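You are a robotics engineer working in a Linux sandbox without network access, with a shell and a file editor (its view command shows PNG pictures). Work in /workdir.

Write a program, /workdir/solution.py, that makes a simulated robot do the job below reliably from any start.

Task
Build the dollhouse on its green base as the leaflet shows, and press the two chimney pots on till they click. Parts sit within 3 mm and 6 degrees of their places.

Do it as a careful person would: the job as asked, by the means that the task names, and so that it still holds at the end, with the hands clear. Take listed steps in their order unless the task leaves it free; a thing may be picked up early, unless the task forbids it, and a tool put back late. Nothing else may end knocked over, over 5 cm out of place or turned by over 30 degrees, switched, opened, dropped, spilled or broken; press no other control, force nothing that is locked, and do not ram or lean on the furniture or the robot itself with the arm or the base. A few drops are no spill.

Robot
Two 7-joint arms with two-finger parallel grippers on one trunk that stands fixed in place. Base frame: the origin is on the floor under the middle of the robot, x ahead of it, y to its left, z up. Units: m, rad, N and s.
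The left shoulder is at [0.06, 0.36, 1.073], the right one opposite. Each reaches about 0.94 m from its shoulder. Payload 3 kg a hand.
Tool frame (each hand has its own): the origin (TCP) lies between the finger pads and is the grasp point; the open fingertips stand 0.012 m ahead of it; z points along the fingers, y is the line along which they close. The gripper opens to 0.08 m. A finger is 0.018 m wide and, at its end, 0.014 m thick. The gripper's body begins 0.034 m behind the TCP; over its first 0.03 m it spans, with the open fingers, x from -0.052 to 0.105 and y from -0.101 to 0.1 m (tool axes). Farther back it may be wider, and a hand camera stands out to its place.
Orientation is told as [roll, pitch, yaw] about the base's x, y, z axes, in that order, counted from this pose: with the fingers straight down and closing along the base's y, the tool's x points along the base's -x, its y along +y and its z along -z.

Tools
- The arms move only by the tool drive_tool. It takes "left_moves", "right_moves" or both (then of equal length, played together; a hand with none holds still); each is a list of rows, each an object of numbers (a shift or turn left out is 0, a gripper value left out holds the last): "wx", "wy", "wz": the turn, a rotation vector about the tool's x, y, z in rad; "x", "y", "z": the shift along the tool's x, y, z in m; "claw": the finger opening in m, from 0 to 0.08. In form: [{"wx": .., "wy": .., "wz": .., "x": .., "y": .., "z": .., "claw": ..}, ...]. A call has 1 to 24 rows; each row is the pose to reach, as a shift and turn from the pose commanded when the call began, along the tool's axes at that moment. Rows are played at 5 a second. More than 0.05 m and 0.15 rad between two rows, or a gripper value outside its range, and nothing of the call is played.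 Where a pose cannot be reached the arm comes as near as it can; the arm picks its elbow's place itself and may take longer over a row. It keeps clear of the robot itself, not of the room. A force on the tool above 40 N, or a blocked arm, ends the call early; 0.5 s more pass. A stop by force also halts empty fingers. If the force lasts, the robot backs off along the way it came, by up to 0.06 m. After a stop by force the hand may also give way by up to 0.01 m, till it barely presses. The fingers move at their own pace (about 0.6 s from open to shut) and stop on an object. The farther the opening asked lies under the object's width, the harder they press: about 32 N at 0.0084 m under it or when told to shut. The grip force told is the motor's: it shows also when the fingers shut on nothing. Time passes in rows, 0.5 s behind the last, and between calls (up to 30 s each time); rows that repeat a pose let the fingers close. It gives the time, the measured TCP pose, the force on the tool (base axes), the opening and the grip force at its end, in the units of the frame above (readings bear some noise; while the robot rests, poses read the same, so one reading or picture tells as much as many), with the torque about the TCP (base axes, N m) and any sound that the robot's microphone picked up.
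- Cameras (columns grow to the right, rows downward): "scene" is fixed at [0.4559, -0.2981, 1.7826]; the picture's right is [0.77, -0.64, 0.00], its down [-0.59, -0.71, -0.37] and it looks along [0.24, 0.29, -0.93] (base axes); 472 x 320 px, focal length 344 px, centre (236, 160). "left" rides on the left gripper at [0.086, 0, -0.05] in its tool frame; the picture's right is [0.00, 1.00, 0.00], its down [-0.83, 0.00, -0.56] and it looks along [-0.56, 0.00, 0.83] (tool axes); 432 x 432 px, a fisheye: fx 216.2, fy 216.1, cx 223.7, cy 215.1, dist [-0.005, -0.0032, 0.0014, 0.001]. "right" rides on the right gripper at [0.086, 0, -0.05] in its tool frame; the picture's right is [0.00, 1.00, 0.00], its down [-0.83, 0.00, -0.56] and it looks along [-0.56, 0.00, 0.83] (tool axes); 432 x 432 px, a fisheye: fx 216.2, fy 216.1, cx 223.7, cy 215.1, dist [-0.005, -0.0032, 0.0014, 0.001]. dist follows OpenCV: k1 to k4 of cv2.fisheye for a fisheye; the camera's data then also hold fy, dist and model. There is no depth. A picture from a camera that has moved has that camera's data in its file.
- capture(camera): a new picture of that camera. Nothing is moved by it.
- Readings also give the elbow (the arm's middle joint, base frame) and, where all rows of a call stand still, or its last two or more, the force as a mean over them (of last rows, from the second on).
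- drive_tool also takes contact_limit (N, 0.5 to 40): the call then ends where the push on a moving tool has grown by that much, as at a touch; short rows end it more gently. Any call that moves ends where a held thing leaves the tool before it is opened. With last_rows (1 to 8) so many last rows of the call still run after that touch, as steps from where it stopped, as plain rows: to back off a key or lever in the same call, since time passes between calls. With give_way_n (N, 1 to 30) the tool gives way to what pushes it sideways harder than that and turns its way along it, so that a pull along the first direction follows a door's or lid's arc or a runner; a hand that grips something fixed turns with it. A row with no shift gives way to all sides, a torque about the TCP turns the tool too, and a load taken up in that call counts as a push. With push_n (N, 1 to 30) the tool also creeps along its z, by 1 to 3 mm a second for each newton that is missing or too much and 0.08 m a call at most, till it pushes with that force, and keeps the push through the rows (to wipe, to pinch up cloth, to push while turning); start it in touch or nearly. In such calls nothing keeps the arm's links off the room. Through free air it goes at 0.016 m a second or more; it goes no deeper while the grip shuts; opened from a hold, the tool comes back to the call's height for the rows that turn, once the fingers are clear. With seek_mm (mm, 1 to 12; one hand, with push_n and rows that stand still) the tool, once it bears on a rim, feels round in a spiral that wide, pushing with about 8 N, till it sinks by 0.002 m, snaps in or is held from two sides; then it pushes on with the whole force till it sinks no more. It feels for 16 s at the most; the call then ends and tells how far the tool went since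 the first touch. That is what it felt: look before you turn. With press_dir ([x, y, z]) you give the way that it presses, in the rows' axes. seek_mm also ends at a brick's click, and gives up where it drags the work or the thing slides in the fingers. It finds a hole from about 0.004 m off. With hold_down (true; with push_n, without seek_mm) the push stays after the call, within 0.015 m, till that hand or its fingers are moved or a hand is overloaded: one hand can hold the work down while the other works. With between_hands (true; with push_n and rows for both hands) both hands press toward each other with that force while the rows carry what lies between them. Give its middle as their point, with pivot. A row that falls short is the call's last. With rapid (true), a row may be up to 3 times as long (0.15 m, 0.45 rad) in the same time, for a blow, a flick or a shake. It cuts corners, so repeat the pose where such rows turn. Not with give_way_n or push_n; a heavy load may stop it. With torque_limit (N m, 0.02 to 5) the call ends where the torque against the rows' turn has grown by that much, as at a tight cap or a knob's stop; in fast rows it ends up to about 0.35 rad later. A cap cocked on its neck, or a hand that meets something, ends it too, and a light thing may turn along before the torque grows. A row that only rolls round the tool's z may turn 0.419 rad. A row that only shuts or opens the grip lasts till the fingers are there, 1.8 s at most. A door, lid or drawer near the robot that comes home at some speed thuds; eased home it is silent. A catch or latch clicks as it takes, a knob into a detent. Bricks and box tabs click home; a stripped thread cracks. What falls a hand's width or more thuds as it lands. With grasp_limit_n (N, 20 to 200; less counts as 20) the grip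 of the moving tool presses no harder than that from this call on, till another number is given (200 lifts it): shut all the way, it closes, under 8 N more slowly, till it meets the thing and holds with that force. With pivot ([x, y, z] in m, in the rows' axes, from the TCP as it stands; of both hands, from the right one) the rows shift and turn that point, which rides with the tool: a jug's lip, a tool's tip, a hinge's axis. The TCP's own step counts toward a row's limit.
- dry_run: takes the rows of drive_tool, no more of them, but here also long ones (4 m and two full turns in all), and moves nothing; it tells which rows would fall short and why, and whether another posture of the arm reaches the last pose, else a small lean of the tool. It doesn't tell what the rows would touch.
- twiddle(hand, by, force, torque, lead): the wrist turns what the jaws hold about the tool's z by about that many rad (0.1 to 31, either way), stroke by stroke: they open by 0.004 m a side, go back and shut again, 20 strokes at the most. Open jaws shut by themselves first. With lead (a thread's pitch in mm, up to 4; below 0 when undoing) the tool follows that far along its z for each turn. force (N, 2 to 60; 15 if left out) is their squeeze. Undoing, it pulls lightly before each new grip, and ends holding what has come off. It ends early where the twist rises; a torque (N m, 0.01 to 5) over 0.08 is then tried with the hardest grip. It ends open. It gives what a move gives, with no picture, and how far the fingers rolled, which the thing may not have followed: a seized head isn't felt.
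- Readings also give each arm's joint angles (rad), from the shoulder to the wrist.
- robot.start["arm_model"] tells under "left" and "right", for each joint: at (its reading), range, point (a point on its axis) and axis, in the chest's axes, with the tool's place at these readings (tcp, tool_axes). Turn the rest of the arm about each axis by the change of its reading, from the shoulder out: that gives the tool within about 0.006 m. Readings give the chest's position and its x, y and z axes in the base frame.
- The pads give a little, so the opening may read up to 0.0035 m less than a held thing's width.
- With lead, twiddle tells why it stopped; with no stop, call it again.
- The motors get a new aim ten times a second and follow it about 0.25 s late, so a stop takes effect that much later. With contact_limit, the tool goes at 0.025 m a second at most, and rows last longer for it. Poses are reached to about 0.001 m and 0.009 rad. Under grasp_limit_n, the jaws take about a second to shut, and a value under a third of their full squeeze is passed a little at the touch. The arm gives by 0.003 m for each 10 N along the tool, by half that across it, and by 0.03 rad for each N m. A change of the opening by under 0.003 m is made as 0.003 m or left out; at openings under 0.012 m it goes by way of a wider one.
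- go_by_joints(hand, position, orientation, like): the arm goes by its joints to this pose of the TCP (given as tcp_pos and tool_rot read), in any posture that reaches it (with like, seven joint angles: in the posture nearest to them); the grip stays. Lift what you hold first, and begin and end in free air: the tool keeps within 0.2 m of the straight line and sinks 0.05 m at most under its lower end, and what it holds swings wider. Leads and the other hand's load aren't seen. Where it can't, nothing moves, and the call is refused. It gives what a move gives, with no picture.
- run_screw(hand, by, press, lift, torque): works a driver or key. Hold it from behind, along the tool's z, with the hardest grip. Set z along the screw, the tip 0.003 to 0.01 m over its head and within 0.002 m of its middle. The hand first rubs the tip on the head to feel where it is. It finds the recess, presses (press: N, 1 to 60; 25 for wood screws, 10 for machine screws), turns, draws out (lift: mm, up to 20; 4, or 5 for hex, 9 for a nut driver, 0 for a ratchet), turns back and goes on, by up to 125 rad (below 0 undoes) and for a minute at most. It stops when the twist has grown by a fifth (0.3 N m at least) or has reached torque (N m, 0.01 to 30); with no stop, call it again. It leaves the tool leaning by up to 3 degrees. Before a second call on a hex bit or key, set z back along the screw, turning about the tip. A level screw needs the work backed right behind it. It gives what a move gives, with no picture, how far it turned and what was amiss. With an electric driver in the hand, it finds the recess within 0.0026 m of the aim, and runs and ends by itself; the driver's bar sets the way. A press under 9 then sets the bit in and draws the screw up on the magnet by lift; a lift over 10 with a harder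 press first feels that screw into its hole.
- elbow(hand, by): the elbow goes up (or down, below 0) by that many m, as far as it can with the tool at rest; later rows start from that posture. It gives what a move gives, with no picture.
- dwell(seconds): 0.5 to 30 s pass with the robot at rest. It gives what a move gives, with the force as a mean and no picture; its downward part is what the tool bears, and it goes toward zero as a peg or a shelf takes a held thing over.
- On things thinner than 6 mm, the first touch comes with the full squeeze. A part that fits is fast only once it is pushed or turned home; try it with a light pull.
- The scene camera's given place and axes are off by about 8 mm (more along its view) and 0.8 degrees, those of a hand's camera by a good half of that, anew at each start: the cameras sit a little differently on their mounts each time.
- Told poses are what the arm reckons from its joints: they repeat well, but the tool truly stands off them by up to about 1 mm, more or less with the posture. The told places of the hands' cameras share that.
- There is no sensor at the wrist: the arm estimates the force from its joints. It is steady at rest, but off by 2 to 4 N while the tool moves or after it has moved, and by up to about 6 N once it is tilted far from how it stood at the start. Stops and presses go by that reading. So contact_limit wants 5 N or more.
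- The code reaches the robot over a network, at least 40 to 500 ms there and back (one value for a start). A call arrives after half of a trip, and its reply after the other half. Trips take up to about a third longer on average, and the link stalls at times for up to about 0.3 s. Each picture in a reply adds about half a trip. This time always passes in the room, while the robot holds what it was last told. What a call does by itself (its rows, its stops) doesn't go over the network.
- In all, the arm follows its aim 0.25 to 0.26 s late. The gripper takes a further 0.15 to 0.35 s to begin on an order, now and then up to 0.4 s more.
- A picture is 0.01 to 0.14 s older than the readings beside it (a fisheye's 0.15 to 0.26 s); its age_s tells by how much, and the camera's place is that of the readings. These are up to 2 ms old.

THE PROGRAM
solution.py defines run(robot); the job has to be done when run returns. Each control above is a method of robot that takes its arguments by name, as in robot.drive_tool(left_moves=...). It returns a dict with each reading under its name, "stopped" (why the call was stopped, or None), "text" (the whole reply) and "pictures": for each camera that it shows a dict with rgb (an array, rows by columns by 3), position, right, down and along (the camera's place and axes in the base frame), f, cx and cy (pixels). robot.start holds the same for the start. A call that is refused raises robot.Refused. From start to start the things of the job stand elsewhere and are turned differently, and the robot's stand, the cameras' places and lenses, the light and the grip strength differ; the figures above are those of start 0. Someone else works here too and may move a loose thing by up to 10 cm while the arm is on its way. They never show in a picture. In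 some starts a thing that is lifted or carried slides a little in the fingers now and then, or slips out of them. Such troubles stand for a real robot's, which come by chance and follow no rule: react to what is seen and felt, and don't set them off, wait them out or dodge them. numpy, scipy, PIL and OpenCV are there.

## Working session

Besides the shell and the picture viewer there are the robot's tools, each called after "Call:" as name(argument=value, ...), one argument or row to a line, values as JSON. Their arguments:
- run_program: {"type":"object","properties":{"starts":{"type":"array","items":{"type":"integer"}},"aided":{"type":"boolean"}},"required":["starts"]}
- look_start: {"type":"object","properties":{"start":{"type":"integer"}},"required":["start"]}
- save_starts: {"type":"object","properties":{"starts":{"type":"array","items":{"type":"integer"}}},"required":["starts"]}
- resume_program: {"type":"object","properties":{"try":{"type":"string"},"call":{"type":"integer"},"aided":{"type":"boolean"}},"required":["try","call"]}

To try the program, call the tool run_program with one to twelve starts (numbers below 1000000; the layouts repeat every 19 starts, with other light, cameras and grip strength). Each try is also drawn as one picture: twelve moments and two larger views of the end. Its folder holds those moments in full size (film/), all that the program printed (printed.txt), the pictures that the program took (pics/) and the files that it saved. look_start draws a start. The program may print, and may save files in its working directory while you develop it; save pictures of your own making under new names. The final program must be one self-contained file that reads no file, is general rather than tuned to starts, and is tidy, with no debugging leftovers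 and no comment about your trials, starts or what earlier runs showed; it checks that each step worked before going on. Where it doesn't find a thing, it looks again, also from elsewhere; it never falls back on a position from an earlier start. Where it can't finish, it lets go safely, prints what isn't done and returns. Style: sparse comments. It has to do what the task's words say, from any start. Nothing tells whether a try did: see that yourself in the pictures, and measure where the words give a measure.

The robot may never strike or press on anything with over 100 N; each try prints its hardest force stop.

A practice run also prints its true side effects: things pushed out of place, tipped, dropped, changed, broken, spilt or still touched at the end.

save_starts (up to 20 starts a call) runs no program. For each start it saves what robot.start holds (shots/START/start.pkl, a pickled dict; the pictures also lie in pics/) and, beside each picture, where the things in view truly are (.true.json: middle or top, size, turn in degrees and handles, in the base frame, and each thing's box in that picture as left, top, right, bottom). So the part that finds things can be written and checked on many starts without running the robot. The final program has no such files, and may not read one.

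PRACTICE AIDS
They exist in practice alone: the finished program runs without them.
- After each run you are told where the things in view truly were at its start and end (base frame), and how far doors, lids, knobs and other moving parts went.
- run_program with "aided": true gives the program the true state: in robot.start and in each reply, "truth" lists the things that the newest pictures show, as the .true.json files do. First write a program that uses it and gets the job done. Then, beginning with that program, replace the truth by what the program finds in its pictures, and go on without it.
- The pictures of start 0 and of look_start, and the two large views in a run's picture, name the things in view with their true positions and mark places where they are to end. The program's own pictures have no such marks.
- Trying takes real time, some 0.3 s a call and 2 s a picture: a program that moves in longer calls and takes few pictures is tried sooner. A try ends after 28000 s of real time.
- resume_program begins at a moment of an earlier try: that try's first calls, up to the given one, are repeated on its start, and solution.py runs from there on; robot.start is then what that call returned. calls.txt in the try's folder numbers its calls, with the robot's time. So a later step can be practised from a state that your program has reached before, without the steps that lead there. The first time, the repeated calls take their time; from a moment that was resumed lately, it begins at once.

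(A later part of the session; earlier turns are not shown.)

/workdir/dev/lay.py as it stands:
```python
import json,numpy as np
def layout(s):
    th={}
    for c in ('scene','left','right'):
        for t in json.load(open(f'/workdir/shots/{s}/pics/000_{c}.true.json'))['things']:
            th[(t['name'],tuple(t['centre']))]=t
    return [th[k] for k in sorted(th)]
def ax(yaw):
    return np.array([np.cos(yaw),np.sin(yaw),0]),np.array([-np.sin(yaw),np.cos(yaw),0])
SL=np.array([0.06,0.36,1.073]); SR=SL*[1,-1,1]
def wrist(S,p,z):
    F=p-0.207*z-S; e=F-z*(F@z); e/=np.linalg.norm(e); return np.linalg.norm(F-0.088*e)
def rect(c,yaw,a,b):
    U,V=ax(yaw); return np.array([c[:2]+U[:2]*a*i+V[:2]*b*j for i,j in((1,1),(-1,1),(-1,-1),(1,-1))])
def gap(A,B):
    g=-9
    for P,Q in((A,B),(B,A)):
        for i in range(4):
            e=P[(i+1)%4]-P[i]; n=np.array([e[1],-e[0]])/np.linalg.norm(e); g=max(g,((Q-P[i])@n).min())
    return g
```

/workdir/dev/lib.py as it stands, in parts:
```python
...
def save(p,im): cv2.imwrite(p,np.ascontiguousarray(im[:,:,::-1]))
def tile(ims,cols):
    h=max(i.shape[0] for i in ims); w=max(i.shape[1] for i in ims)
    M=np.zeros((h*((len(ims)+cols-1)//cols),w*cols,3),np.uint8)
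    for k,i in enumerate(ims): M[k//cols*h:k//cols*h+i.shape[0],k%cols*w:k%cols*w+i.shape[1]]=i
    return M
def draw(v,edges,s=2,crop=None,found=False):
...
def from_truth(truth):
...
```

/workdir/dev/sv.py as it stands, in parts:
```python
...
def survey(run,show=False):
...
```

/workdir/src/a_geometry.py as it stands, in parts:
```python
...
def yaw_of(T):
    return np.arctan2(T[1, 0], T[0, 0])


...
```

```bash
cd /workdir; cat dev/lib.py dev/t_arm.py dev/sv.py dev/feas.py
```

```text
import pickle,glob,os,sys,time
_src=''.join(open(f).read() for f in sorted(glob.glob('/workdir/src/*.py')))
exec(compile(_src,'src','exec'))
np.set_printoptions(precision=2,suppress=True,linewidth=170)
class FA:
    def __init__(s): s.mount_error=np.zeros(6); s.tint=np.zeros(3)
FINGERS=lambda w: Shape([Solid('other',[(x,s*(w/2+y),z) for x in(-11,11) for y,z in((-1,14),(16,14),(27,-25),(27,-36),(-1,-36))]) for s in(-1,1)])
def loadv(f,arm):
    d=pickle.load(open(f,'rb')); v=View(d['pic'],arm); v.name=os.path.basename(f)[:-4]; v.truth=d.get('truth')
    v.hand=Body('hand',FINGERS(d.get('w',0.08)*1e3),v.told@inv(MOUNT)); return v
def save(p,im): cv2.imwrite(p,np.ascontiguousarray(im[:,:,::-1]))
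def tile(ims,cols):
    h=max(i.shape[0] for i in ims); w=max(i.shape[1] for i in ims)
    M=np.zeros((h*((len(ims)+cols-1)//cols),w*cols,3),np.uint8)
    for k,i in enumerate(ims): M[k//cols*h:k//cols*h+i.shape[0],k%cols*w:k%cols*w+i.shape[1]]=i
    return M
def draw(v,edges,s=2,crop=None,found=False):
    im=cv2.resize(v.rgb.astype(np.uint8),None,fx=s,fy=s,interpolation=cv2.INTER_CUBIC)
    for e in edges:
        if e.view is not v: continue
        px,gap,b=e.match(0.8)
        for p,g,bb,a in zip(px,gap,b,e.across):
            q=((p+0.5)*s-0.5)*16
            cv2.circle(im,tuple(int(x) for x in q.round()),12,(0,255,255) if bb>0.5 else (255,0,255),-1,cv2.LINE_AA,4)
    if crop is not None: im=im[max(0,crop[1])*s:crop[3]*s,max(0,crop[0])*s:crop[2]*s]
    im=im.copy(); cv2.putText(im,getattr(v,'name',''),(3,14),0,0.5,(255,255,0)); return im
def around(v,body,pad=12):
    p=v.project(apply(body.T,body.shape.corners)); return [int(x) for x in np.r_[p.min(0)-pad,p.max(0)+pad]]
def ortho(v,o,ex,ey,w,h,res=0.0002,grid=0.01):
    a,b=np.meshgrid((np.arange(int(round(w/res)))+.5)*res,(np.arange(int(round(h/res)))+.5)*res)
    uv=v.project(np.array(o)+a[...,None]*np.array(ex)+b[...,None]*np.array(ey)).astype(np.float32)
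    im=cv2.remap(v.rgb.astype(np.uint8),uv,None,cv2.INTER_CUBIC)
    if grid:
        n=int(round(grid/res))
        for dx in (-1,0):
            for dy in (-1,0): im[n+dx::n,n+dy::n]=(0,255,255)
    return im
def from_truth(truth):
    out=[]
    for t in truth:
        n=t['name']; x,y,z=t['centre']; yaw=np.radians(t['yaw']); foot=t['foot_top_z'][0]
        sh={'house base':BASE,'house floor':FLOOR,'door wall':DOOR_WALL,'window wall':WINDOW_WALL,'side wall':SIDE_WALL,'inner wall':INNER_WALL,'toy door':DOOR,'toy window':WINDOW,'staircase':globals().get('STAIRS')}[n]
        if sh is None: continue
        if n in('side wall','inner wall'): yaw-=np.pi/2
        out.append(Body(n,sh,flat(x,y,foot-sh.low[2],yaw)))
    return out
def planes_report(E,shape,free_bodies):
    """LSQ for plane offsets (tied when coplanar), per-body pose and a brightness bias"""
    key=lambda n,p:(tuple(np.round(n,2)+0.0),round(float(n@p)*1e3,1))
    idx={};rows=[];rhs=[];W=[]
    bs=[b for b in free_bodies if b.shape is shape]
    for e in E:
        if e.body.shape is not shape: continue
        px,gap,bel=e.match(1.2); T=e.body.T
        pull=np.column_stack([((e.view.project(e.points+1e-5*a)-px)*e.across).sum(1) for a in np.eye(3)])/1e-5@T[:3,:3]*1e-3
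        con=np.tanh((sample(e.view.rgb,px-2*e.across).sum(1)-sample(e.view.rgb,px+2*e.across).sum(1))/150)
        for i,k in enumerate(e.index):
            r={'bias':con[i]}; p=shape.points[k]
            if shape.is_hole[k]:
                c=np.round((p+shape.face_b[k]*(0.005 if shape is POT else 0.0031))*1e3)
                r[('hx',c[0],c[1])]=pull[i,0]; r[('hy',c[0],c[1])]=pull[i,1]; r['hr']=-pull[i]@shape.face_b[k]; r[key(UP,p)]=pull[i,2]
            else:
                M=inv(np.array([shape.face_a[k],shape.face_b[k],shape.tangents[k]]))
                rnd=len(shape.solids[shape.owner[k]].planes)>12
                for j,n in enumerate((shape.face_a[k],shape.face_b[k])):
                    kk=key(n,p) if not rnd or abs(n[2])>.99 else ('round',int(shape.owner[k]),round(n[2],1)+0.)
                    r[kk]=r.get(kk,0)+pull[i]@M[:,j]
            b=bs.index(e.body)
            r[('p',b,0)]=pull[i,0]; r[('p',b,1)]=pull[i,1]; r[('p',b,2)]=np.cross(p,pull[i])[2]*10
            rows.append({idx.setdefault(a,len(idx)):x for a,x in r.items()}); rhs.append(gap[i]); W.append(bel[i]*e.weight[i])
    A=np.zeros((len(rows),len(idx)))
    for i,r in enumerate(rows): A[i,list(r)]=list(r.values())
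    W=np.array(W); H=A.T@(A*W[:,None])+np.diag([0.01 if k[0]=='p' else 0.5 for k in idx]); x=np.linalg.solve(H,A.T@(W*np.array(rhs))); n=(A!=0).T@W
    out=[]
    for k,i in sorted(idx.items(),key=str):
        if k[0]=='p' or n[i]<8: continue
        if isinstance(k[0],tuple):
            a=int(np.argmax(np.abs(k[0])))
            if abs(k[0][a])>.99: out.append('%s%s %.1f>%.1f'%('+-'[int(k[0][a]<0)],'xyz'[a],k[1]*k[0][a],(k[1]+x[i])*k[0][a]))
            else: out.append('%s %.1f%+.1f'%([float(q) for q in k[0]],k[1],x[i]))
        else: out.append('%s %+.2f'%(k if isinstance(k,str) else ' '.join(str(q) for q in k),x[i]))
    return '; '.join(out)
import numpy as np, cv2, pickle
from scipy.spatial.transform import Rotation
DOWN = np.diag([-1.0, 1.0, -1.0])
def rot(v): return Rotation.from_rotvec(v).as_matrix()
def rotvec(R): return Rotation.from_matrix(R).as_rotvec()
def frame(p=(0,0,0), R=np.eye(3)):
    T=np.eye(4); T[:3,:3]=R; T[:3,3]=p; return T
def hand_axes(heading, lean=(0,0)):
    return rot([lean[1], -lean[0], 0]) @ rot([0,0,heading]) @ DOWN
CAM=np.array([0.086,0,-0.05])
class Arm:
    def __init__(s, robot, side):
        s.robot, s.side = robot, side
        s.sign = 1 if side=='left' else -1
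        s.read(robot.start)
    def read(s, r):
        s.last=r
        s.T=frame(r[s.side+'_tcp_pos'], Rotation.from_euler('xyz', r[s.side+'_tool_rot']).as_matrix()@DOWN)
        s.F=np.array(r[s.side+'_contact_force']); s.w=r[s.side+'_width']; s.q=np.array(r[s.side+'_joint angles'])
    def split(s,T):
        z=T[:3,2]; lean=z[:2]*np.arccos(np.clip(-z[2],-1,1))/max(np.hypot(*z[:2]),1e-9)
        H=rot([lean[1],-lean[0],0]).T@T[:3,:3]@DOWN
        mid=-s.sign*1.4
        h=(np.arctan2(H[1,0],H[0,0])-mid+np.pi)%(2*np.pi)-np.pi+mid
        return np.r_[T[:3,3],h,lean]
    def move(s,*goals,claw=None,step=0.045,turn=0.14,hold=1,**kw):
        path=[]; a=s.split(s.T)
        for G in goals:
            b=s.split(G); d=b-a
            n=int(max(1,np.ceil(np.linalg.norm(d[:3])/step),np.ceil((np.linalg.norm(d[3:])*1.05)/turn)))
            path+=[frame(c[:3],hand_axes(c[3],c[4:])) for c in np.linspace(a,b,n+1)[1:]]; a=b
        path+=[path[-1]]*hold
        base=s.T
        while path:
            part,path=path[:24],path[24:]
            rows=[]
            for G in part:
                D=np.linalg.inv(base)@G
                row=dict(zip(('x','y','z','wx','wy','wz'),map(float,np.r_[D[:3,3],rotvec(D[:3,:3])])))
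                if claw is not None: row['claw']=float(claw)
                rows.append(row)
            r=s.robot.drive_tool(**{s.side+'_moves':rows},**kw); s.read(r); base=part[-1]
            if r['stopped']: print('STOP',r['stopped']); return False
        return True
    def err(s,G):
        return np.round((s.T[:3,3]-G[:3,3])*1e3,1),np.round(rotvec(s.T[:3,:3]@G[:3,:3].T)*1e3)
    def snap(s,name):
        r=s.robot.capture(camera=s.side); pic=r['pictures'][s.side]
        pickle.dump(dict(pic=pic,T=s.T,side=s.side,truth=r.get('truth'),w=s.w),open(name+'.pkl','wb')); s.truth=r.get('truth')
        return pic
    def look(s,cam,heading,lean,name):
        R=hand_axes(heading,lean); G=frame(np.array(cam)-R@CAM,R); s.move(G,claw=0.08); s.snap(name)
        e=s.err(G)
        if np.abs(e[0]).max()>4: print(name,'err',e,s.last['text'][:150])
from lib import *
from lay import layout
def survey(run,show=False):
    L,R=FA(),FA(); vs=[loadv(f,L if os.path.basename(f)[0] in 'Ll' else R) for f in sorted(glob.glob(run+'/[LR][0-9].pkl'))]
    for a in (L,R): balance(a,[v for v in vs if v.arm is a])
    S=Scene(); t=time.time()
    print(S.read_survey(vs)); E=S.calibrate(vs,(1,)); print('time',round(time.time()-t),L.mount_error*1e3,R.mount_error*1e3)
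    o=[]
    for b in from_truth(layout(int(run.split('start')[1])%19)):
        m=min([w for w in S.world if w.shape is b.shape],key=lambda w:norm(w.T[:3,3]-b.T[:3,3])); o.append(np.r_[(m.T-b.T)[:3,3]*1e3,np.degrees(wrap(yaw_of(m.T)-yaw_of(b.T)))])
    print('err',np.abs(o).max(0),[round(float(support(E,b)[0]),2) for b in S.world if b in S.marks(b)])
    return S,vs,E
if __name__=='__main__':
    for run in sys.argv[1:]:
        S,vs,E=survey(run)
    save('../v/a.png',tile([draw(v,E,2,(0,0,432,330)) for v in vs if v.name in 'L2 L6 R0 R4'],2))
from lib import *
from lay import layout
class A:
    def __init__(s,sign): s.shoulder=np.array([.06,.36*sign,1.073]); s.easy_heading=sign*2.0
    def split(s,T):
        z=T[:3,2]; lean=z[:2]*np.arccos(np.clip(-z[2],-1,1))/max(np.hypot(*z[:2]),1e-9)
        H=rot([lean[1],-lean[0],0]).T@T[:3,:3]; mid=s.easy_heading
        return np.r_[T[:3,3],wrap(np.arctan2(H[1,0],H[0,0])-mid)+mid,lean]
L,R=A(1),A(-1); L.easy_heading=1.9; R.easy_heading=-1.6
def scene(s):
    S=Scene(); tr=from_truth(layout(s)); g=lambda n:sorted([b.T for b in tr if b.name==n],key=lambda T:T[0,3])
    S.base.T=g('house base')[0]; S.floors[0].T,S.floors[1].T=g('house floor'); S.roof.T=flat(0.65,-0.275,0.738,-np.pi/2)
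    S.loose[4].T=g('door wall')[0]; a,b=g('inner wall'); S.loose[5].T=flat(*(a+b)[:3,3]/2,yaw_of(a)); S.loose[6].T=g('staircase')[0]
    S.pots[0].T=flat(.70,-.45,.72); S.pots[1].T=flat(.76,-.47,.72); S.world=S.loose+S.riders; return S
def steps(S):
    o=[(R,S.stairs,27,-4,18)]
    for k,z in enumerate((18,97)):
        o+=[(L,[S.door_wall,S.window_wall][k],0,46,z)]
        o+=[(L,S.door,-48,46,z+10),(L,S.windows[0],48,46,z+30)] if k==0 else [(L,S.windows[1],-48,46,z+30),(L,S.windows[2],48,46,z+30)]
        o+=[(L,S.side_walls[2*k],91,-4,z),(L,S.side_walls[2*k+1],-91,-4,z),(L,S.inner_walls[k],0,-4,z),(R,S.floors[k],0,0,z+70)]
    return o+[(R,S.roof,0,0,176),(R,S.pots[0],-68,0,233.3),(R,S.pots[1],68,0,233.3)]
if __name__=='__main__':
  for s in map(int,sys.argv[1:]):
    S=scene(s); out=[]
    for arm,part,x,y,z in steps(S):
        seat=frame(np.array([x,y,z])*MM); c,g,pick,room=plan_grasp(arm,part,S.base.T@seat,S.world)
        out.append('%s:'%part.name[:4]+('XXXX' if g is None else '%d/%d/%d'%(round(np.degrees(np.arccos(-g.pose[2,2]))),round(room*1e3),round(max(stretch(arm,pick),stretch(arm,(facing(arm,S.base.T@seat) if part.shape is POT else S.base.T@seat)@g.pose))*1e3)-600)))
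        part.carrier=S.base; part.local=seat
        if part is S.stairs:
            p=plan_site(L,R,S.base,S.world); d=-outline_gap(S.base,p[-2],S.floors[0]); S.base.T=p[-1]; f=S.floors[0]; q=apply(inv(p[-1]),f.T[:3,3]); f.T=p[-1]@flat(q[0],-0.122,0.018) if d>0.009 else f.T; out.append('push%d'%(d*1e3)); out.append('[%.3f %.3f %.0f %.3f]'%(*p[-1][:2,3],np.degrees(yaw_of(p[-1])),site_strain(L,R,p[-1])))
    print(s,*out)
```

```bash
cd /workdir; ls start0/pics shots/0 shots/0/pics runs/012_start41 runs/012_start41/*/ | head -100; cat solution.py | tail -40; cat dev/lay.py dev/kin.py; cat dev/f1.txt dev/f2.txt; ls v
```

```text
runs/012_start41:
L0.pkl
L1.pkl
L2.pkl
L3.pkl
L4.pkl
L5.pkl
L6.pkl
R0.pkl
R1.pkl
R2.pkl
R3.pkl
R4.pkl
R5.pkl
R6.pkl
ba.pk
calls.txt
drag.pkl
film
film.png
near79.pkl
near86.pkl
pics
printed.txt
solution.py
touch.pkl
up.pkl

runs/012_start41/film/:
00_0s.png
01_6s.png
02_12s.png
03_12s.png
04_18s.png
05_24s.png
06_30s.png
07_36s.png
08_42s.png
09_42s.png
10_47s.png
11_48s.png

runs/012_start41/pics/:
000_left.json
000_left.png
000_right.json
000_right.png
000_scene.json
000_scene.png
002_left.json
002_left.png
004_left.json
004_left.png
007_left.json
007_left.png
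009_left.json
009_left.png
012_left.json
012_left.png
014_left.json
014_left.png
016_left.json
016_left.png
020_right.json
020_right.png
022_right.json
022_right.png
025_right.json
025_right.png
027_right.json
027_right.png
030_right.json
030_right.png
032_right.json
032_right.png
034_right.json
034_right.png
037_right.json
037_right.png
039_right.json
039_right.png
044_right.json
044_right.png
046_right.json
046_right.png
048_right.json
048_right.png
051_right.json
051_right.png

shots/0:
pics
start.pkl

shots/0/pics:
000_left.json
000_left.png
000_left.true.json
000_right.json
000_right.png
        r=s.robot.capture(camera=s.side); pic=r['pictures'][s.side]
        pickle.dump(dict(pic=pic,T=s.T,side=s.side,truth=r.get('truth'),w=s.w),open(name+'.pkl','wb')); s.truth=r.get('truth')
        return pic
    def look(s,cam,heading,lean,name):
        R=hand_axes(heading,lean); G=frame(np.array(cam)-R@CAM,R); s.move(G,claw=0.08); s.snap(name)
        e=s.err(G)
        if np.abs(e[0]).max()>4: print(name,'err',e,s.last['text'][:150])
def run(robot):
    L,R=Arm(robot,'left'),Arm(robot,'right'); pi=np.pi
    L.look((0.58,0.32,1.03),0,(0,0),'L0')
    L.look((0.58,0.08,1.03),-0.3,(0,0),'L1')
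    L.look((0.70,0.18,1.03),-pi/2,(0,0),'L2')
    L.look((0.74,0.03,1.03),-pi-0.3,(0.35,-0.1),'L3')
    L.look((0.80,0.22,1.03),-pi,(0.4,0),'L4')
    L.look((0.78,0.40,1.03),-pi,(0.4,0),'L5')
    L.look((0.66,0.30,1.03),-pi,(0.3,0),'L6')
    L.move(frame((0.5,0.4,1.0),hand_axes(-pi)))
    R.look((0.62,-0.42,1.0),0,(0,0),'R0')
    R.look((0.60,-0.25,1.03),0,(0,0),'R1')
    R.look((0.58,-0.05,1.03),0.3,(0,0),'R2')
    R.look((0.70,-0.18,1.03),pi/2,(0,0),'R3')
    R.look((0.82,-0.42,1.0),pi,(0.4,0),'R4')
    R.look((0.78,-0.24,1.03),pi,(0.4,0),'R5')
    R.look((0.74,-0.03,1.03),pi+0.3,(0.35,0.1),'R6')
    def base():
        b=[t for t in R.truth if t['name']=='house base'][0]; print('base',b['centre'],b['yaw']); return np.array(b['centre']),np.radians(b['yaw'])
    for z in (0.86,0.79):
        c,y=base(); V=np.array([-np.sin(y),np.cos(y),0]); p=c-0.035*V
        az=np.arctan2(p[1]+0.36,p[0]-0.06); Rm=hand_axes(pi+az,0.5*np.array([np.cos(az),np.sin(az)]))
        R.move(frame((p[0],p[1],z),Rm)); R.snap('near%d'%(z*100))
    c,y=base(); V=np.array([-np.sin(y),np.cos(y),0]); p=c-0.035*V
    R.move(frame((p[0],p[1],0.762),Rm))
    F0=R.F
    R.move(frame((p[0],p[1],0.745),Rm),step=0.002,contact_limit=6); print('touch',R.T[:3,3],R.F-F0)
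    G=R.T.copy(); G[2,3]-=0.005; R.move(G); print('press',R.err(G),R.F-F0); R.snap('touch'); base()
    for k in range(2):
        G2=R.T.copy(); G2[0,3]-=0.012; G2[1,3]+=0.02; G2[:3,:3]=rot([0,0,-0.06])@G2[:3,:3]
        R.move(G2,step=0.005,turn=0.02); print('drag',R.err(G2),R.F-F0,R.T[:3,3]); R.snap('drag'); base()
    G=R.T.copy(); G[2,3]+=0.05; R.move(G); print(R.err(G)); R.snap('up'); base()
    print(R.last['text'])
import json,numpy as np
def layout(s):
    th={}
    for c in ('scene','left','right'):
        for t in json.load(open(f'/workdir/shots/{s}/pics/000_{c}.true.json'))['things']:
            th[(t['name'],tuple(t['centre']))]=t
    return [th[k] for k in sorted(th)]
def ax(yaw):
    return np.array([np.cos(yaw),np.sin(yaw),0]),np.array([-np.sin(yaw),np.cos(yaw),0])
SL=np.array([0.06,0.36,1.073]); SR=SL*[1,-1,1]
def wrist(S,p,z):
    F=p-0.207*z-S; e=F-z*(F@z); e/=np.linalg.norm(e); return np.linalg.norm(F-0.088*e)
def rect(c,yaw,a,b):
    U,V=ax(yaw); return np.array([c[:2]+U[:2]*a*i+V[:2]*b*j for i,j in((1,1),(-1,1),(-1,-1),(1,-1))])
def gap(A,B):
    g=-9
    for P,Q in((A,B),(B,A)):
        for i in range(4):
            e=P[(i+1)%4]-P[i]; n=np.array([e[1],-e[0]])/np.linalg.norm(e); g=max(g,((Q-P[i])@n).min())
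    return g
import numpy as np, pickle
from scipy.spatial.transform import Rotation as Rot
from scipy.optimize import least_squares
R0 = np.diag([-1.0, 1.0, -1.0])
def tool_R(roll=0.0, pitch=0.0, yaw=0.0):
    return Rot.from_euler('xyz', [roll, pitch, yaw]).as_matrix() @ R0
st=pickle.load(open('/workdir/shots/0/start.pkl','rb'))
CH=np.array([0,0,1.073])
def rod(a,t):
    K=np.array([[0,-a[2],a[1]],[a[2],0,-a[0]],[-a[1],a[0],0]]); return np.eye(3)+np.sin(t)*K+(1-np.cos(t))*K@K
class Kin:
    def __init__(s,side):
        m=st['arm_model'][side]; s.at=np.array(m['at']); s.rng=np.array(m['range']); s.pt=np.array(m['point'])+CH
        s.ax=np.array(m['axis']); s.ax/=np.linalg.norm(s.ax,axis=1)[:,None]; s.tcp=np.array(m['tcp'])+CH; s.R=np.array(m['tool_axes']).T
    def fk(s,q,full=False):
        R=np.eye(3);t=np.zeros(3);P=[];A=[]
        for i in range(7):
            P.append(R@s.pt[i]+t);A.append(R@s.ax[i])
            Q=rod(s.ax[i],q[i]-s.at[i]); t=t+R@(s.pt[i]-Q@s.pt[i]); R=R@Q
        p=R@s.tcp+t
        if full: return p,R@s.R,np.array(P),np.array(A)
        return p,R@s.R
    def ik(s,p,R,q0=None,it=150):
        q=s.at.copy() if q0 is None else np.array(q0,float)
        for k in range(it):
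            pp,RR,P,A=s.fk(q,True)
            e=np.r_[p-pp,0.3*Rot.from_matrix(R@RR.T).as_rotvec()]
            if np.linalg.norm(e)<1e-4: break
            J=np.vstack([np.cross(A,pp-P).T,0.3*A.T])
            dq=J.T@np.linalg.solve(J@J.T+1e-4*np.eye(6),e)
            dq*=min(1,0.2/np.abs(dq).max())
            q=np.clip(q+dq,s.rng[:,0],s.rng[:,1])
        return q,np.linalg.norm(e)
if __name__=='__main__':
    k=Kin('right')
    print(k.fk([0.208, 0.384, 0.044, 1.677, -0.017, 1.082, 0.255]))
    for z in (0.75,0.8,0.85,0.9,0.95,1.0):
        o=[]
        for pit in (0,10,20,30,45,60,75,90):
            a=np.radians(pit)
            wz=z+0.207*np.cos(a)-0.088*np.sin(a)-1.073
            o.append(np.sqrt(0.7193**2-wz**2)+0.088*np.cos(a)+0.207*np.sin(a))
        print(z,np.round(o,3))
0 stai:25/9/89 push41 [0.758 0.034 -93 0.689] door:15/7/86 door:9/3/84 wind:18/2/95 side:15/6/72 side:15/6/1 inne:15/9/24 floo:0/5/71 wind:25/15/85 wind:9/3/80 wind:18/2/89 side:15/6/66 side:15/6/-7 inne:15/16/24 floo:0/14/70 roof:15/23/74 chim:20/5/90 chim:15/5/33
1 stai:35/16/92 push13 [0.744 0.005 -96 0.688] door:15/7/87 door:9/3/85 wind:21/2/88 side:15/6/71 side:15/6/2 inne:15/9/24 floo:0/9/44 wind:20/16/78 wind:9/3/81 wind:18/2/89 side:15/6/65 side:15/6/-6 inne:15/16/25 floo:0/14/61 roof:15/23/49 chim:15/5/81 chim:5/5/41
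4 stai:XXXX push27 [0.750 0.018 -94 0.689] door:15/7/86 door:9/3/83 wind:XXXX side:15/6/72 side:15/6/0 inne:15/9/24 floo:10/8/38 wind:25/15/85 wind:9/3/79 wind:18/2/89 side:15/6/66 side:15/6/-8 inne:15/16/24 floo:0/14/63 roof:15/23/60 chim:15/5/91 chim:15/5/18
5 stai:25/15/85 push41 [0.770 0.016 -104 0.698] door:20/6/92 door:15/2/94 wind:21/2/97 side:15/6/71 side:15/6/33 inne:15/9/39 floo:0/5/72 wind:40/17/97 wind:15/2/88 wind:21/2/90 side:15/6/64 side:15/6/26 inne:15/16/40 floo:0/14/71 roof:15/23/81 chim:25/4/85 chim:10/6/42
8 stai:25/15/86 push37 [0.761 0.047 -93 0.687] door:15/7/84 door:9/3/82 wind:18/2/92 side:15/6/68 side:15/6/-1 inne:15/9/21 floo:0/5/80 wind:20/16/89 wind:9/3/78 wind:15/2/94 side:15/6/61 side:15/6/-9 inne:15/16/21 floo:0/14/79 roof:15/23/84 chim:25/4/84 chim:15/5/42
9 stai:30/9/90 push26 [0.753 0.030 -92 0.687] door:15/7/84 door:9/3/80 wind:18/2/94 side:15/6/73 side:15/6/-4 inne:15/9/22 floo:0/5/64 wind:20/16/90 wind:9/3/76 wind:18/2/88 side:15/6/66 side:15/6/-11 inne:15/16/23 floo:0/14/64 roof:15/23/67 chim:20/5/82 chim:15/5/28
12 stai:30/15/90 push41 [0.769 0.013 -100 0.702] door:20/6/93 door:15/2/90 wind:18/2/109 side:15/6/80 side:15/6/27 inne:15/9/41 floo:0/7/70 wind:20/16/85 wind:15/2/85 wind:21/2/95 side:15/6/73 side:15/6/20 inne:15/16/41 floo:0/11/69 roof:15/23/76 chim:20/5/94 chim:5/6/63
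13 stai:25/15/90 push26 [0.754 0.025 -95 0.688] door:15/7/87 door:9/3/85 wind:XXXX side:15/6/71 side:15/6/2 inne:15/9/24 floo:0/10/62 wind:30/16/93 wind:9/3/81 wind:18/2/88 side:15/6/64 side:15/6/-5 inne:15/16/25 floo:XXXX roof:15/23/67 chim:20/5/83 chim:15/5/24
14 stai:30/13/88 push22 [0.754 0.012 -102 0.689] door:20/6/80 door:9/3/96 wind:XXXX side:15/6/65 side:15/6/16 inne:15/9/28 floo:0/5/56 wind:25/15/93 wind:9/3/92 wind:18/2/89 side:15/6/59 side:15/6/8 inne:15/16/28 floo:0/14/80 roof:15/23/64 chim:20/5/82 chim:10/6/29
15 stai:20/14/85 push7 [0.755 0.041 -88 0.688] door:15/7/81 door:9/3/74 wind:XXXX side:15/6/76 side:15/6/-11 inne:15/9/21 floo:0/7/71 wind:30/16/91 wind:9/3/70 wind:18/2/88 side:15/6/70 side:15/6/-18 inne:15/16/22 floo:0/14/71 roof:15/23/72 chim:20/5/85 chim:15/5/39
16 stai:35/16/89 push41 [0.774 0.031 -91 0.706] door:20/6/90 door:12/2/89 wind:XXXX side:15/6/91 side:15/6/14 inne:15/9/41 floo:0/5/83 wind:20/16/86 wind:9/3/94 wind:24/1/91 side:15/6/85 side:15/6/7 inne:15/16/41 floo:0/7/82 roof:15/23/85 chim:25/4/84 chim:15/5/49
17 stai:20/14/86 push39 [0.753 0.037 -87 0.688] door:15/7/81 door:9/3/73 wind:21/2/88 side:15/6/78 side:15/6/-12 inne:15/9/22 floo:0/5/68 wind:20/16/90 wind:9/3/69 wind:18/2/88 side:15/6/72 side:15/6/-19 inne:15/16/22 floo:0/10/67 roof:15/23/68 chim:20/5/81 chim:15/5/36
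18 stai:25/15/91 push41 [0.768 0.013 -102 0.699] door:20/6/92 door:15/2/91 wind:XXXX side:15/6/75 side:15/6/29 inne:15/9/39 floo:0/5/69 wind:30/16/87 wind:15/2/85 wind:21/2/92 side:15/6/68 side:15/6/21 inne:15/16/40 floo:0/14/68 roof:15/23/77 chim:25/4/80 chim:10/6/42
a.png
b.png
c.png
```

View /workdir/start0/pics/000_scene.png

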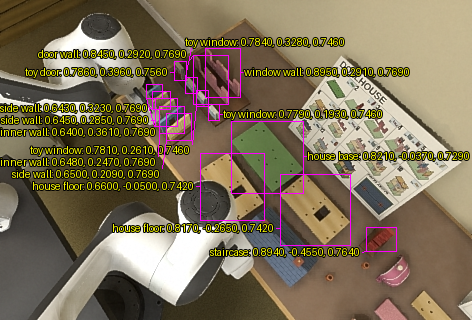

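```bash
cd /workdir/dev; (python sv.py ../runs/011_start4 ../runs/011_start0 ../runs/011_start27 > o1.txt 2>&1 &) ; python sv.py ../runs/012_start21 ../runs/012_start62 ../runs/012_start83 ../runs/012_start41 > o2.txt 2>&1; cat o1.txt o2.txt
```

```text
base [(0.53, 0.48), (0.63, 0.48), (0.53, 0.39), (0.63, 0.39), (0.53, 0.36)]
floor [(0.53, 0.51), (0.37, 0.45), (0.34, 0.44), (0.26, 0.37), (0.53, 0.35)]
floor [(0.37, 0.45), (0.26, 0.37)]
base [(0.67, 0.71), (0.81, 0.71), (0.67, 0.51), (0.81, 0.51), (0.67, 0.5)]
floor [(0.85, 0.76), (0.85, 0.73), (0.54, 0.63), (0.52, 0.6)]
floor [(0.85, 0.73), (0.52, 0.6)]
roof [(0.79, 0.61), (0.79, 0.61)]
long rack [(0.78, 0.53), (0.46, 0.36), (0.27, 0.33), (0.43, 0.32)]
short rack [(0.8, 0.53), (0.8, 0.53), (0.74, 0.39), (0.74, 0.39), (0.6, 0.36)]
stair holder [(0.69, 0.51), (0.63, 0.41), (0.44, 0.37), (0.39, 0.35), (0.37, 0.34)]
chimney pot [(0.8, 0.53), (0.82, 0.44)]
chimney pot [(0.8, 0.53)]
[]
time 64 [ 3.75 -6.16  2.87 -5.83  7.61 -5.96] [ 1.95  8.43 -3.44 -6.57  3.83  1.85]
err [1.63 1.35 0.74 0.55] [0.82, 0.83, 0.83, 0.8, 0.8, 0.8, 0.72, 0.74, 0.73, 0.71, 0.82, 0.8, 0.82, 0.82, 0.8, 0.78, 0.78, 0.8, 0.78]
base [(0.57, 0.59), (0.69, 0.59), (0.57, 0.45), (0.69, 0.45), (0.57, 0.44)]
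floor [(0.63, 0.59), (0.65, 0.58), (0.43, 0.5), (0.44, 0.49), (0.73, 0.41)]
floor [(0.65, 0.58), (0.44, 0.49)]
base [(0.66, 0.74), (0.81, 0.74), (0.66, 0.51), (0.81, 0.51), (0.68, 0.51)]
floor [(0.83, 0.75), (0.85, 0.73), (0.51, 0.62), (0.54, 0.6)]
floor [(0.83, 0.75), (0.51, 0.62)]
roof [(0.78, 0.62), (0.78, 0.62)]
long rack [(0.76, 0.53), (0.4, 0.34), (0.22, 0.33), (0.41, 0.32)]
short rack [(0.79, 0.5), (0.79, 0.5), (0.71, 0.37), (0.71, 0.37), (0.63, 0.35)]
stair holder [(0.71, 0.51), (0.4, 0.4), (0.39, 0.39), (0.43, 0.38), (0.54, 0.37)]
chimney pot [(0.79, 0.52), (0.79, 0.45)]
chimney pot [(0.79, 0.52)]
[]
time 66 [-1.14  1.5  -3.19 -6.55  0.6   3.57] [4.45 3.36 0.88 0.47 5.31 0.55]
err [1.25 0.75 1.55 0.47] [0.83, 0.81, 0.83, 0.77, 0.76, 0.81, 0.64, 0.63, 0.64, 0.64, 0.83, 0.77, 0.8, 0.81, 0.78, 0.75, 0.72, 0.79, 0.8]
base [(0.48, 0.49), (0.51, 0.49), (0.48, 0.38), (0.52, 0.38), (0.48, 0.37)]
floor [(0.63, 0.56), (0.53, 0.47), (0.43, 0.47), (0.63, 0.4), (0.36, 0.39)]
floor [(0.53, 0.47), (0.63, 0.4), (0.36, 0.39)]
base [(0.68, 0.73), (0.83, 0.73), (0.68, 0.51), (0.83, 0.51), (0.68, 0.5)]
floor [(0.86, 0.77), (0.85, 0.76), (0.55, 0.64), (0.51, 0.63), (0.85, 0.47)]
floor [(0.85, 0.76), (0.51, 0.63), (0.85, 0.47)]
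roof [(0.82, 0.63), (0.82, 0.63)]
long rack [(0.77, 0.5), (0.41, 0.32), (0.42, 0.32), (0.22, 0.3)]
short rack [(0.79, 0.51), (0.79, 0.51), (0.7, 0.37), (0.7, 0.37), (0.57, 0.33)]
stair holder [(0.76, 0.54), (0.45, 0.42), (0.59, 0.35), (0.47, 0.35), (0.44, 0.35)]
chimney pot [(0.82, 0.41), (0.79, 0.37)]
chimney pot [(0.79, 0.37)]
[]
time 48 [ 3.48  2.48 13.37 -4.13 -1.62 -5.45] [ 4.78  3.66  1.09 -1.95  4.73  9.96]
err [0.99 0.65 0.68 0.33] [0.84, 0.83, 0.84, 0.8, 0.77, 0.82, 0.69, 0.71, 0.74, 0.73, 0.83, 0.79, 0.81, 0.79, 0.78, 0.8, 0.76, 0.81, 0.76]
base [(0.57, 0.64), (0.71, 0.64), (0.57, 0.49), (0.71, 0.49), (0.57, 0.48)]
floor [(0.69, 0.65), (0.72, 0.62), (0.46, 0.55), (0.43, 0.51), (0.69, 0.45)]
floor [(0.69, 0.65), (0.46, 0.55), (0.69, 0.45)]
base [(0.67, 0.69), (0.82, 0.69), (0.67, 0.49), (0.82, 0.49), (0.67, 0.49)]
floor [(0.85, 0.73), (0.82, 0.67), (0.56, 0.61), (0.51, 0.55)]
floor [(0.82, 0.67), (0.51, 0.55), (0.76, 0.44)]
roof [(0.81, 0.58), (0.81, 0.58)]
long rack [(0.72, 0.51), (0.4, 0.35), (0.24, 0.33)]
short rack [(0.76, 0.51), (0.76, 0.51), (0.54, 0.35), (0.54, 0.35), (0.57, 0.33)]
stair holder [(0.77, 0.52), (0.47, 0.4), (0.48, 0.36), (0.45, 0.35), (0.59, 0.34)]
chimney pot [(0.82, 0.41), (0.8, 0.38)]
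chimney pot [(0.8, 0.38)]
[]
time 65 [ -0.38  -3.03  -3.82 -11.64   6.29  -0.63] [-0.97  1.41 -9.19  3.87 -3.94  4.08]
err [0.66 0.61 1.43 0.54] [0.83, 0.8, 0.8, 0.79, 0.75, 0.79, 0.62, 0.64, 0.61, 0.59, 0.8, 0.78, 0.79, 0.75, 0.78, 0.76, 0.77, 0.8, 0.73]
base [(0.64, 0.64), (0.79, 0.64), (0.64, 0.47), (0.79, 0.47), (0.64, 0.46)]
floor [(0.79, 0.68), (0.78, 0.65), (0.47, 0.57), (0.48, 0.54)]
floor [(0.78, 0.65), (0.48, 0.54)]
base [(0.67, 0.7), (0.82, 0.7), (0.67, 0.49), (0.82, 0.49), (0.67, 0.49)]
floor [(0.83, 0.76), (0.83, 0.74), (0.51, 0.63), (0.52, 0.61)]
floor [(0.83, 0.74), (0.52, 0.61), (0.79, 0.45)]
roof [(0.79, 0.63), (0.79, 0.63)]
long rack [(0.72, 0.49), (0.4, 0.34), (0.24, 0.32)]
short rack [(0.77, 0.49), (0.77, 0.49), (0.55, 0.35), (0.55, 0.35), (0.55, 0.35)]
stair holder [(0.7, 0.55), (0.43, 0.41), (0.37, 0.37), (0.34, 0.35), (0.48, 0.34)]
chimney pot [(0.82, 0.47), (0.75, 0.42)]
chimney pot [(0.75, 0.42)]
[]
time 67 [ 1.84 -2.72 -1.34 -1.05 -3.5   5.64] [-3.53  1.8  -2.96 -5.77  7.48  2.95]
err [1.69 1.23 1.3  0.49] [0.83, 0.8, 0.78, 0.77, 0.73, 0.76, 0.64, 0.63, 0.63, 0.6, 0.78, 0.78, 0.78, 0.77, 0.75, 0.75, 0.71, 0.79, 0.74]
base [(0.59, 0.62), (0.72, 0.62), (0.59, 0.46), (0.72, 0.46), (0.59, 0.44)]
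floor [(0.63, 0.58), (0.68, 0.56), (0.37, 0.48), (0.39, 0.45), (0.63, 0.38)]
floor [(0.63, 0.58), (0.37, 0.48), (0.63, 0.38)]
base [(0.67, 0.74), (0.83, 0.74), (0.67, 0.52), (0.82, 0.52), (0.67, 0.51)]
floor [(0.84, 0.73), (0.8, 0.68), (0.53, 0.6), (0.47, 0.55)]
floor [(0.8, 0.68), (0.47, 0.55), (0.85, 0.43)]
roof [(0.8, 0.58), (0.8, 0.58)]
long rack [(0.76, 0.5), (0.44, 0.33), (0.42, 0.32), (0.25, 0.31)]
short rack [(0.8, 0.49), (0.8, 0.49), (0.68, 0.36), (0.68, 0.36), (0.58, 0.33)]
stair holder [(0.73, 0.54), (0.42, 0.42), (0.43, 0.36), (0.39, 0.36), (0.56, 0.35)]
chimney pot [(0.83, 0.48), (0.8, 0.45)]
chimney pot [(0.8, 0.45)]
[]
time 51 [-3.9   1.38 -1.96  4.87 -2.08 -0.42] [ 1.79  1.43  9.08  1.75  5.43 -3.09]
err [180.16 280.1    0.58   2.53] [0.84, 0.71, 0.82, 0.78, 0.76, 0.8, 0.65, 0.66, 0.69, 0.65, 0.83, 0.79, 0.81, 0.78, 0.79, 0.78, 0.73, 0.81, 0.78]
base [(0.63, 0.68), (0.77, 0.68), (0.63, 0.47), (0.78, 0.47), (0.63, 0.46)]
floor [(0.82, 0.67), (0.7, 0.56), (0.52, 0.56), (0.41, 0.44)]
floor [(0.7, 0.56), (0.41, 0.44)]
base [(0.68, 0.74), (0.84, 0.74), (0.68, 0.51), (0.84, 0.51), (0.69, 0.5)]
floor [(0.85, 0.75), (0.78, 0.63), (0.55, 0.62), (0.48, 0.5)]
floor [(0.78, 0.63), (0.48, 0.5)]
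roof [(0.79, 0.6), (0.79, 0.6)]
long rack [(0.74, 0.46), (0.41, 0.32), (0.42, 0.31), (0.24, 0.29)]
short rack [(0.77, 0.5), (0.77, 0.5), (0.53, 0.36), (0.53, 0.36), (0.58, 0.33)]
stair holder [(0.75, 0.56), (0.45, 0.43), (0.44, 0.37), (0.42, 0.36), (0.58, 0.36)]
chimney pot [(0.82, 0.46), (0.78, 0.43)]
chimney pot [(0.78, 0.43)]
[]
time 36 [-0.07 -3.87  8.44  1.14 -1.81 -1.43] [ 2.18  0.22  4.73  2.94 -8.68  6.89]
err [1.06 0.77 1.23 0.49] [0.84, 0.81, 0.78, 0.77, 0.75, 0.78, 0.68, 0.67, 0.68, 0.72, 0.81, 0.78, 0.8, 0.78, 0.77, 0.76, 0.75, 0.79, 0.76]
```

```bash
cd /workdir/dev; cat > t1.py <<'E'
from sv import *
S,vs,E=survey('../runs/012_start83')
for b in S.loose: print(b.name,b.T[:3,3]*1e3,np.degrees(yaw_of(b.T)))
for b in from_truth(layout(7)): print(b.name,b.T[:3,3]*1e3,np.degrees(yaw_of(b.T)))
save('../v/a.png',tile([draw(v,E,2,(0,0,432,330)) for v in vs if v.name in 'L1 R2 R3 R5'],2))
E
python t1.py | tail -28; cat ../runs/012_start83/printed.txt
```

```text
[]
time 41 [-3.9   1.38 -1.96  4.87 -2.08 -0.42] [ 1.79  1.43  9.08  1.75  5.43 -3.09]
err [180.16 280.1    0.58   2.53] [0.84, 0.71, 0.82, 0.78, 0.76, 0.8, 0.65, 0.66, 0.69, 0.65, 0.83, 0.79, 0.81, 0.78, 0.79, 0.78, 0.73, 0.81, 0.78]
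base [813.73  -3.69 720.02] -98.93401137829301
floor [ 810.16 -239.1   738.28] -91.52604764818612
floor [ 812.76 -239.25  738.4 ] -90.10443435987759
roof [ 650.77 -268.09  738.51] -89.87978861748158
long rack [849.41 292.73 734.07] -89.02768846708365
short rack [650.12 315.04 734.44] -73.94933137966993
stair holder [ 854.7  -399.91  733.5 ] -88.5310152373314
chimney pot [ 771.99 -415.78  720.14] -1.577752126472767
chimney pot [ 660.78 -420.42  720.28] -0.8676948267183373
door wall [849. 293. 734.] -89.0
house base [814.  -3. 720.] -99.0
house floor [630.  41. 738.] -89.0
house floor [ 813. -239.  738.] -90.0
inner wall [634. 370. 734.] -74.0
inner wall [666. 261. 734.] -74.0
side wall [624. 407. 734.] -74.0
side wall [645. 334. 734.] -74.0
side wall [655. 297. 734.] -74.0
side wall [676. 224. 734.] -74.0
staircase [ 855. -400.  734.] -89.0
toy door [784. 394. 728.] -89.0
toy window [786. 326. 728.] -89.0
toy window [787. 258. 728.] -89.0
toy window [788. 190. 728.] -89.0
window wall [899. 294. 734.] -89.0
base [0.814, -0.003, 0.729] -99.0
base [0.814, -0.003, 0.729] -99.0
base [0.814, -0.003, 0.729] -99.0
STOP stopped in row 8 (right hand): the force on the tool changed by as much as was asked; the commanded pose now lies on the row's line, as far along as the tool got
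touch [0.7804 0.0033 0.7535] [-1.4 -0.9  0.6]
press (array([ 0. , -0.1,  4.9]), array([ 5., -3., -0.])) [-3.  -0.8  7.9]
base [0.814, -0.003, 0.729] -99.0
drag (array([ 0.1, -1.4, -1.1]), array([-14.,  -6.,  -2.])) [-3.4 -4.4  8.1] [0.7685 0.0218 0.7523]
base [0.809, 0.004, 0.729] -102.0
drag (array([ 0.5, -1.2,  0. ]), array([ 3., -2.,  6.])) [-0.8 -5.3  5.7] [0.757  0.0406 0.7523]
base [0.798, 0.018, 0.729] -109.0
(array([-0.9,  1.8, -4. ]), array([10.,  7.,  2.]))
base [0.798, 0.018, 0.729] -109.0
t: 48.3
left_tcp_pos: [0.5003, 0.3998, 1.0008]
left_tool_rot: [-0.002, 0.002, 3.14]
left_contact_force: [1.4, 0.0, 0.3]
left_torque: [0.02, 0.04, 0.02]
left_width: 0.0801
left_gripper_force: 0.0
left_joint angles: [-0.674, -0.264, 0.581, 2.512, 0.188, 0.86, -3.377]
left_elbow: [0.0759, 0.315, 1.3961]
right_tcp_pos: [0.7561, 0.0424, 0.7983]
right_tool_rot: [0.001, 0.501, -2.792]
right_contact_force: [-1.5, 2.9, -3.6]
right_torque: [-0.24, -0.26, 0.04]
right_width: 0.0801
right_gripper_force: 0.1
right_joint angles: [0.309, 1.044, 0.251, 1.349, -0.77, 0.34, -2.429]
right_elbow: [0.3521, -0.2451, 1.163]
right joints allow a turn about the tool's z of: [5.585, -1.396]
chest position: [0.0001, -0.0001, 1.0731]
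chest axes: [[1.0, 0.0, 0.0], [0.0, 1.0, 0.0], [0.0, 0.0, 1.0]]
```

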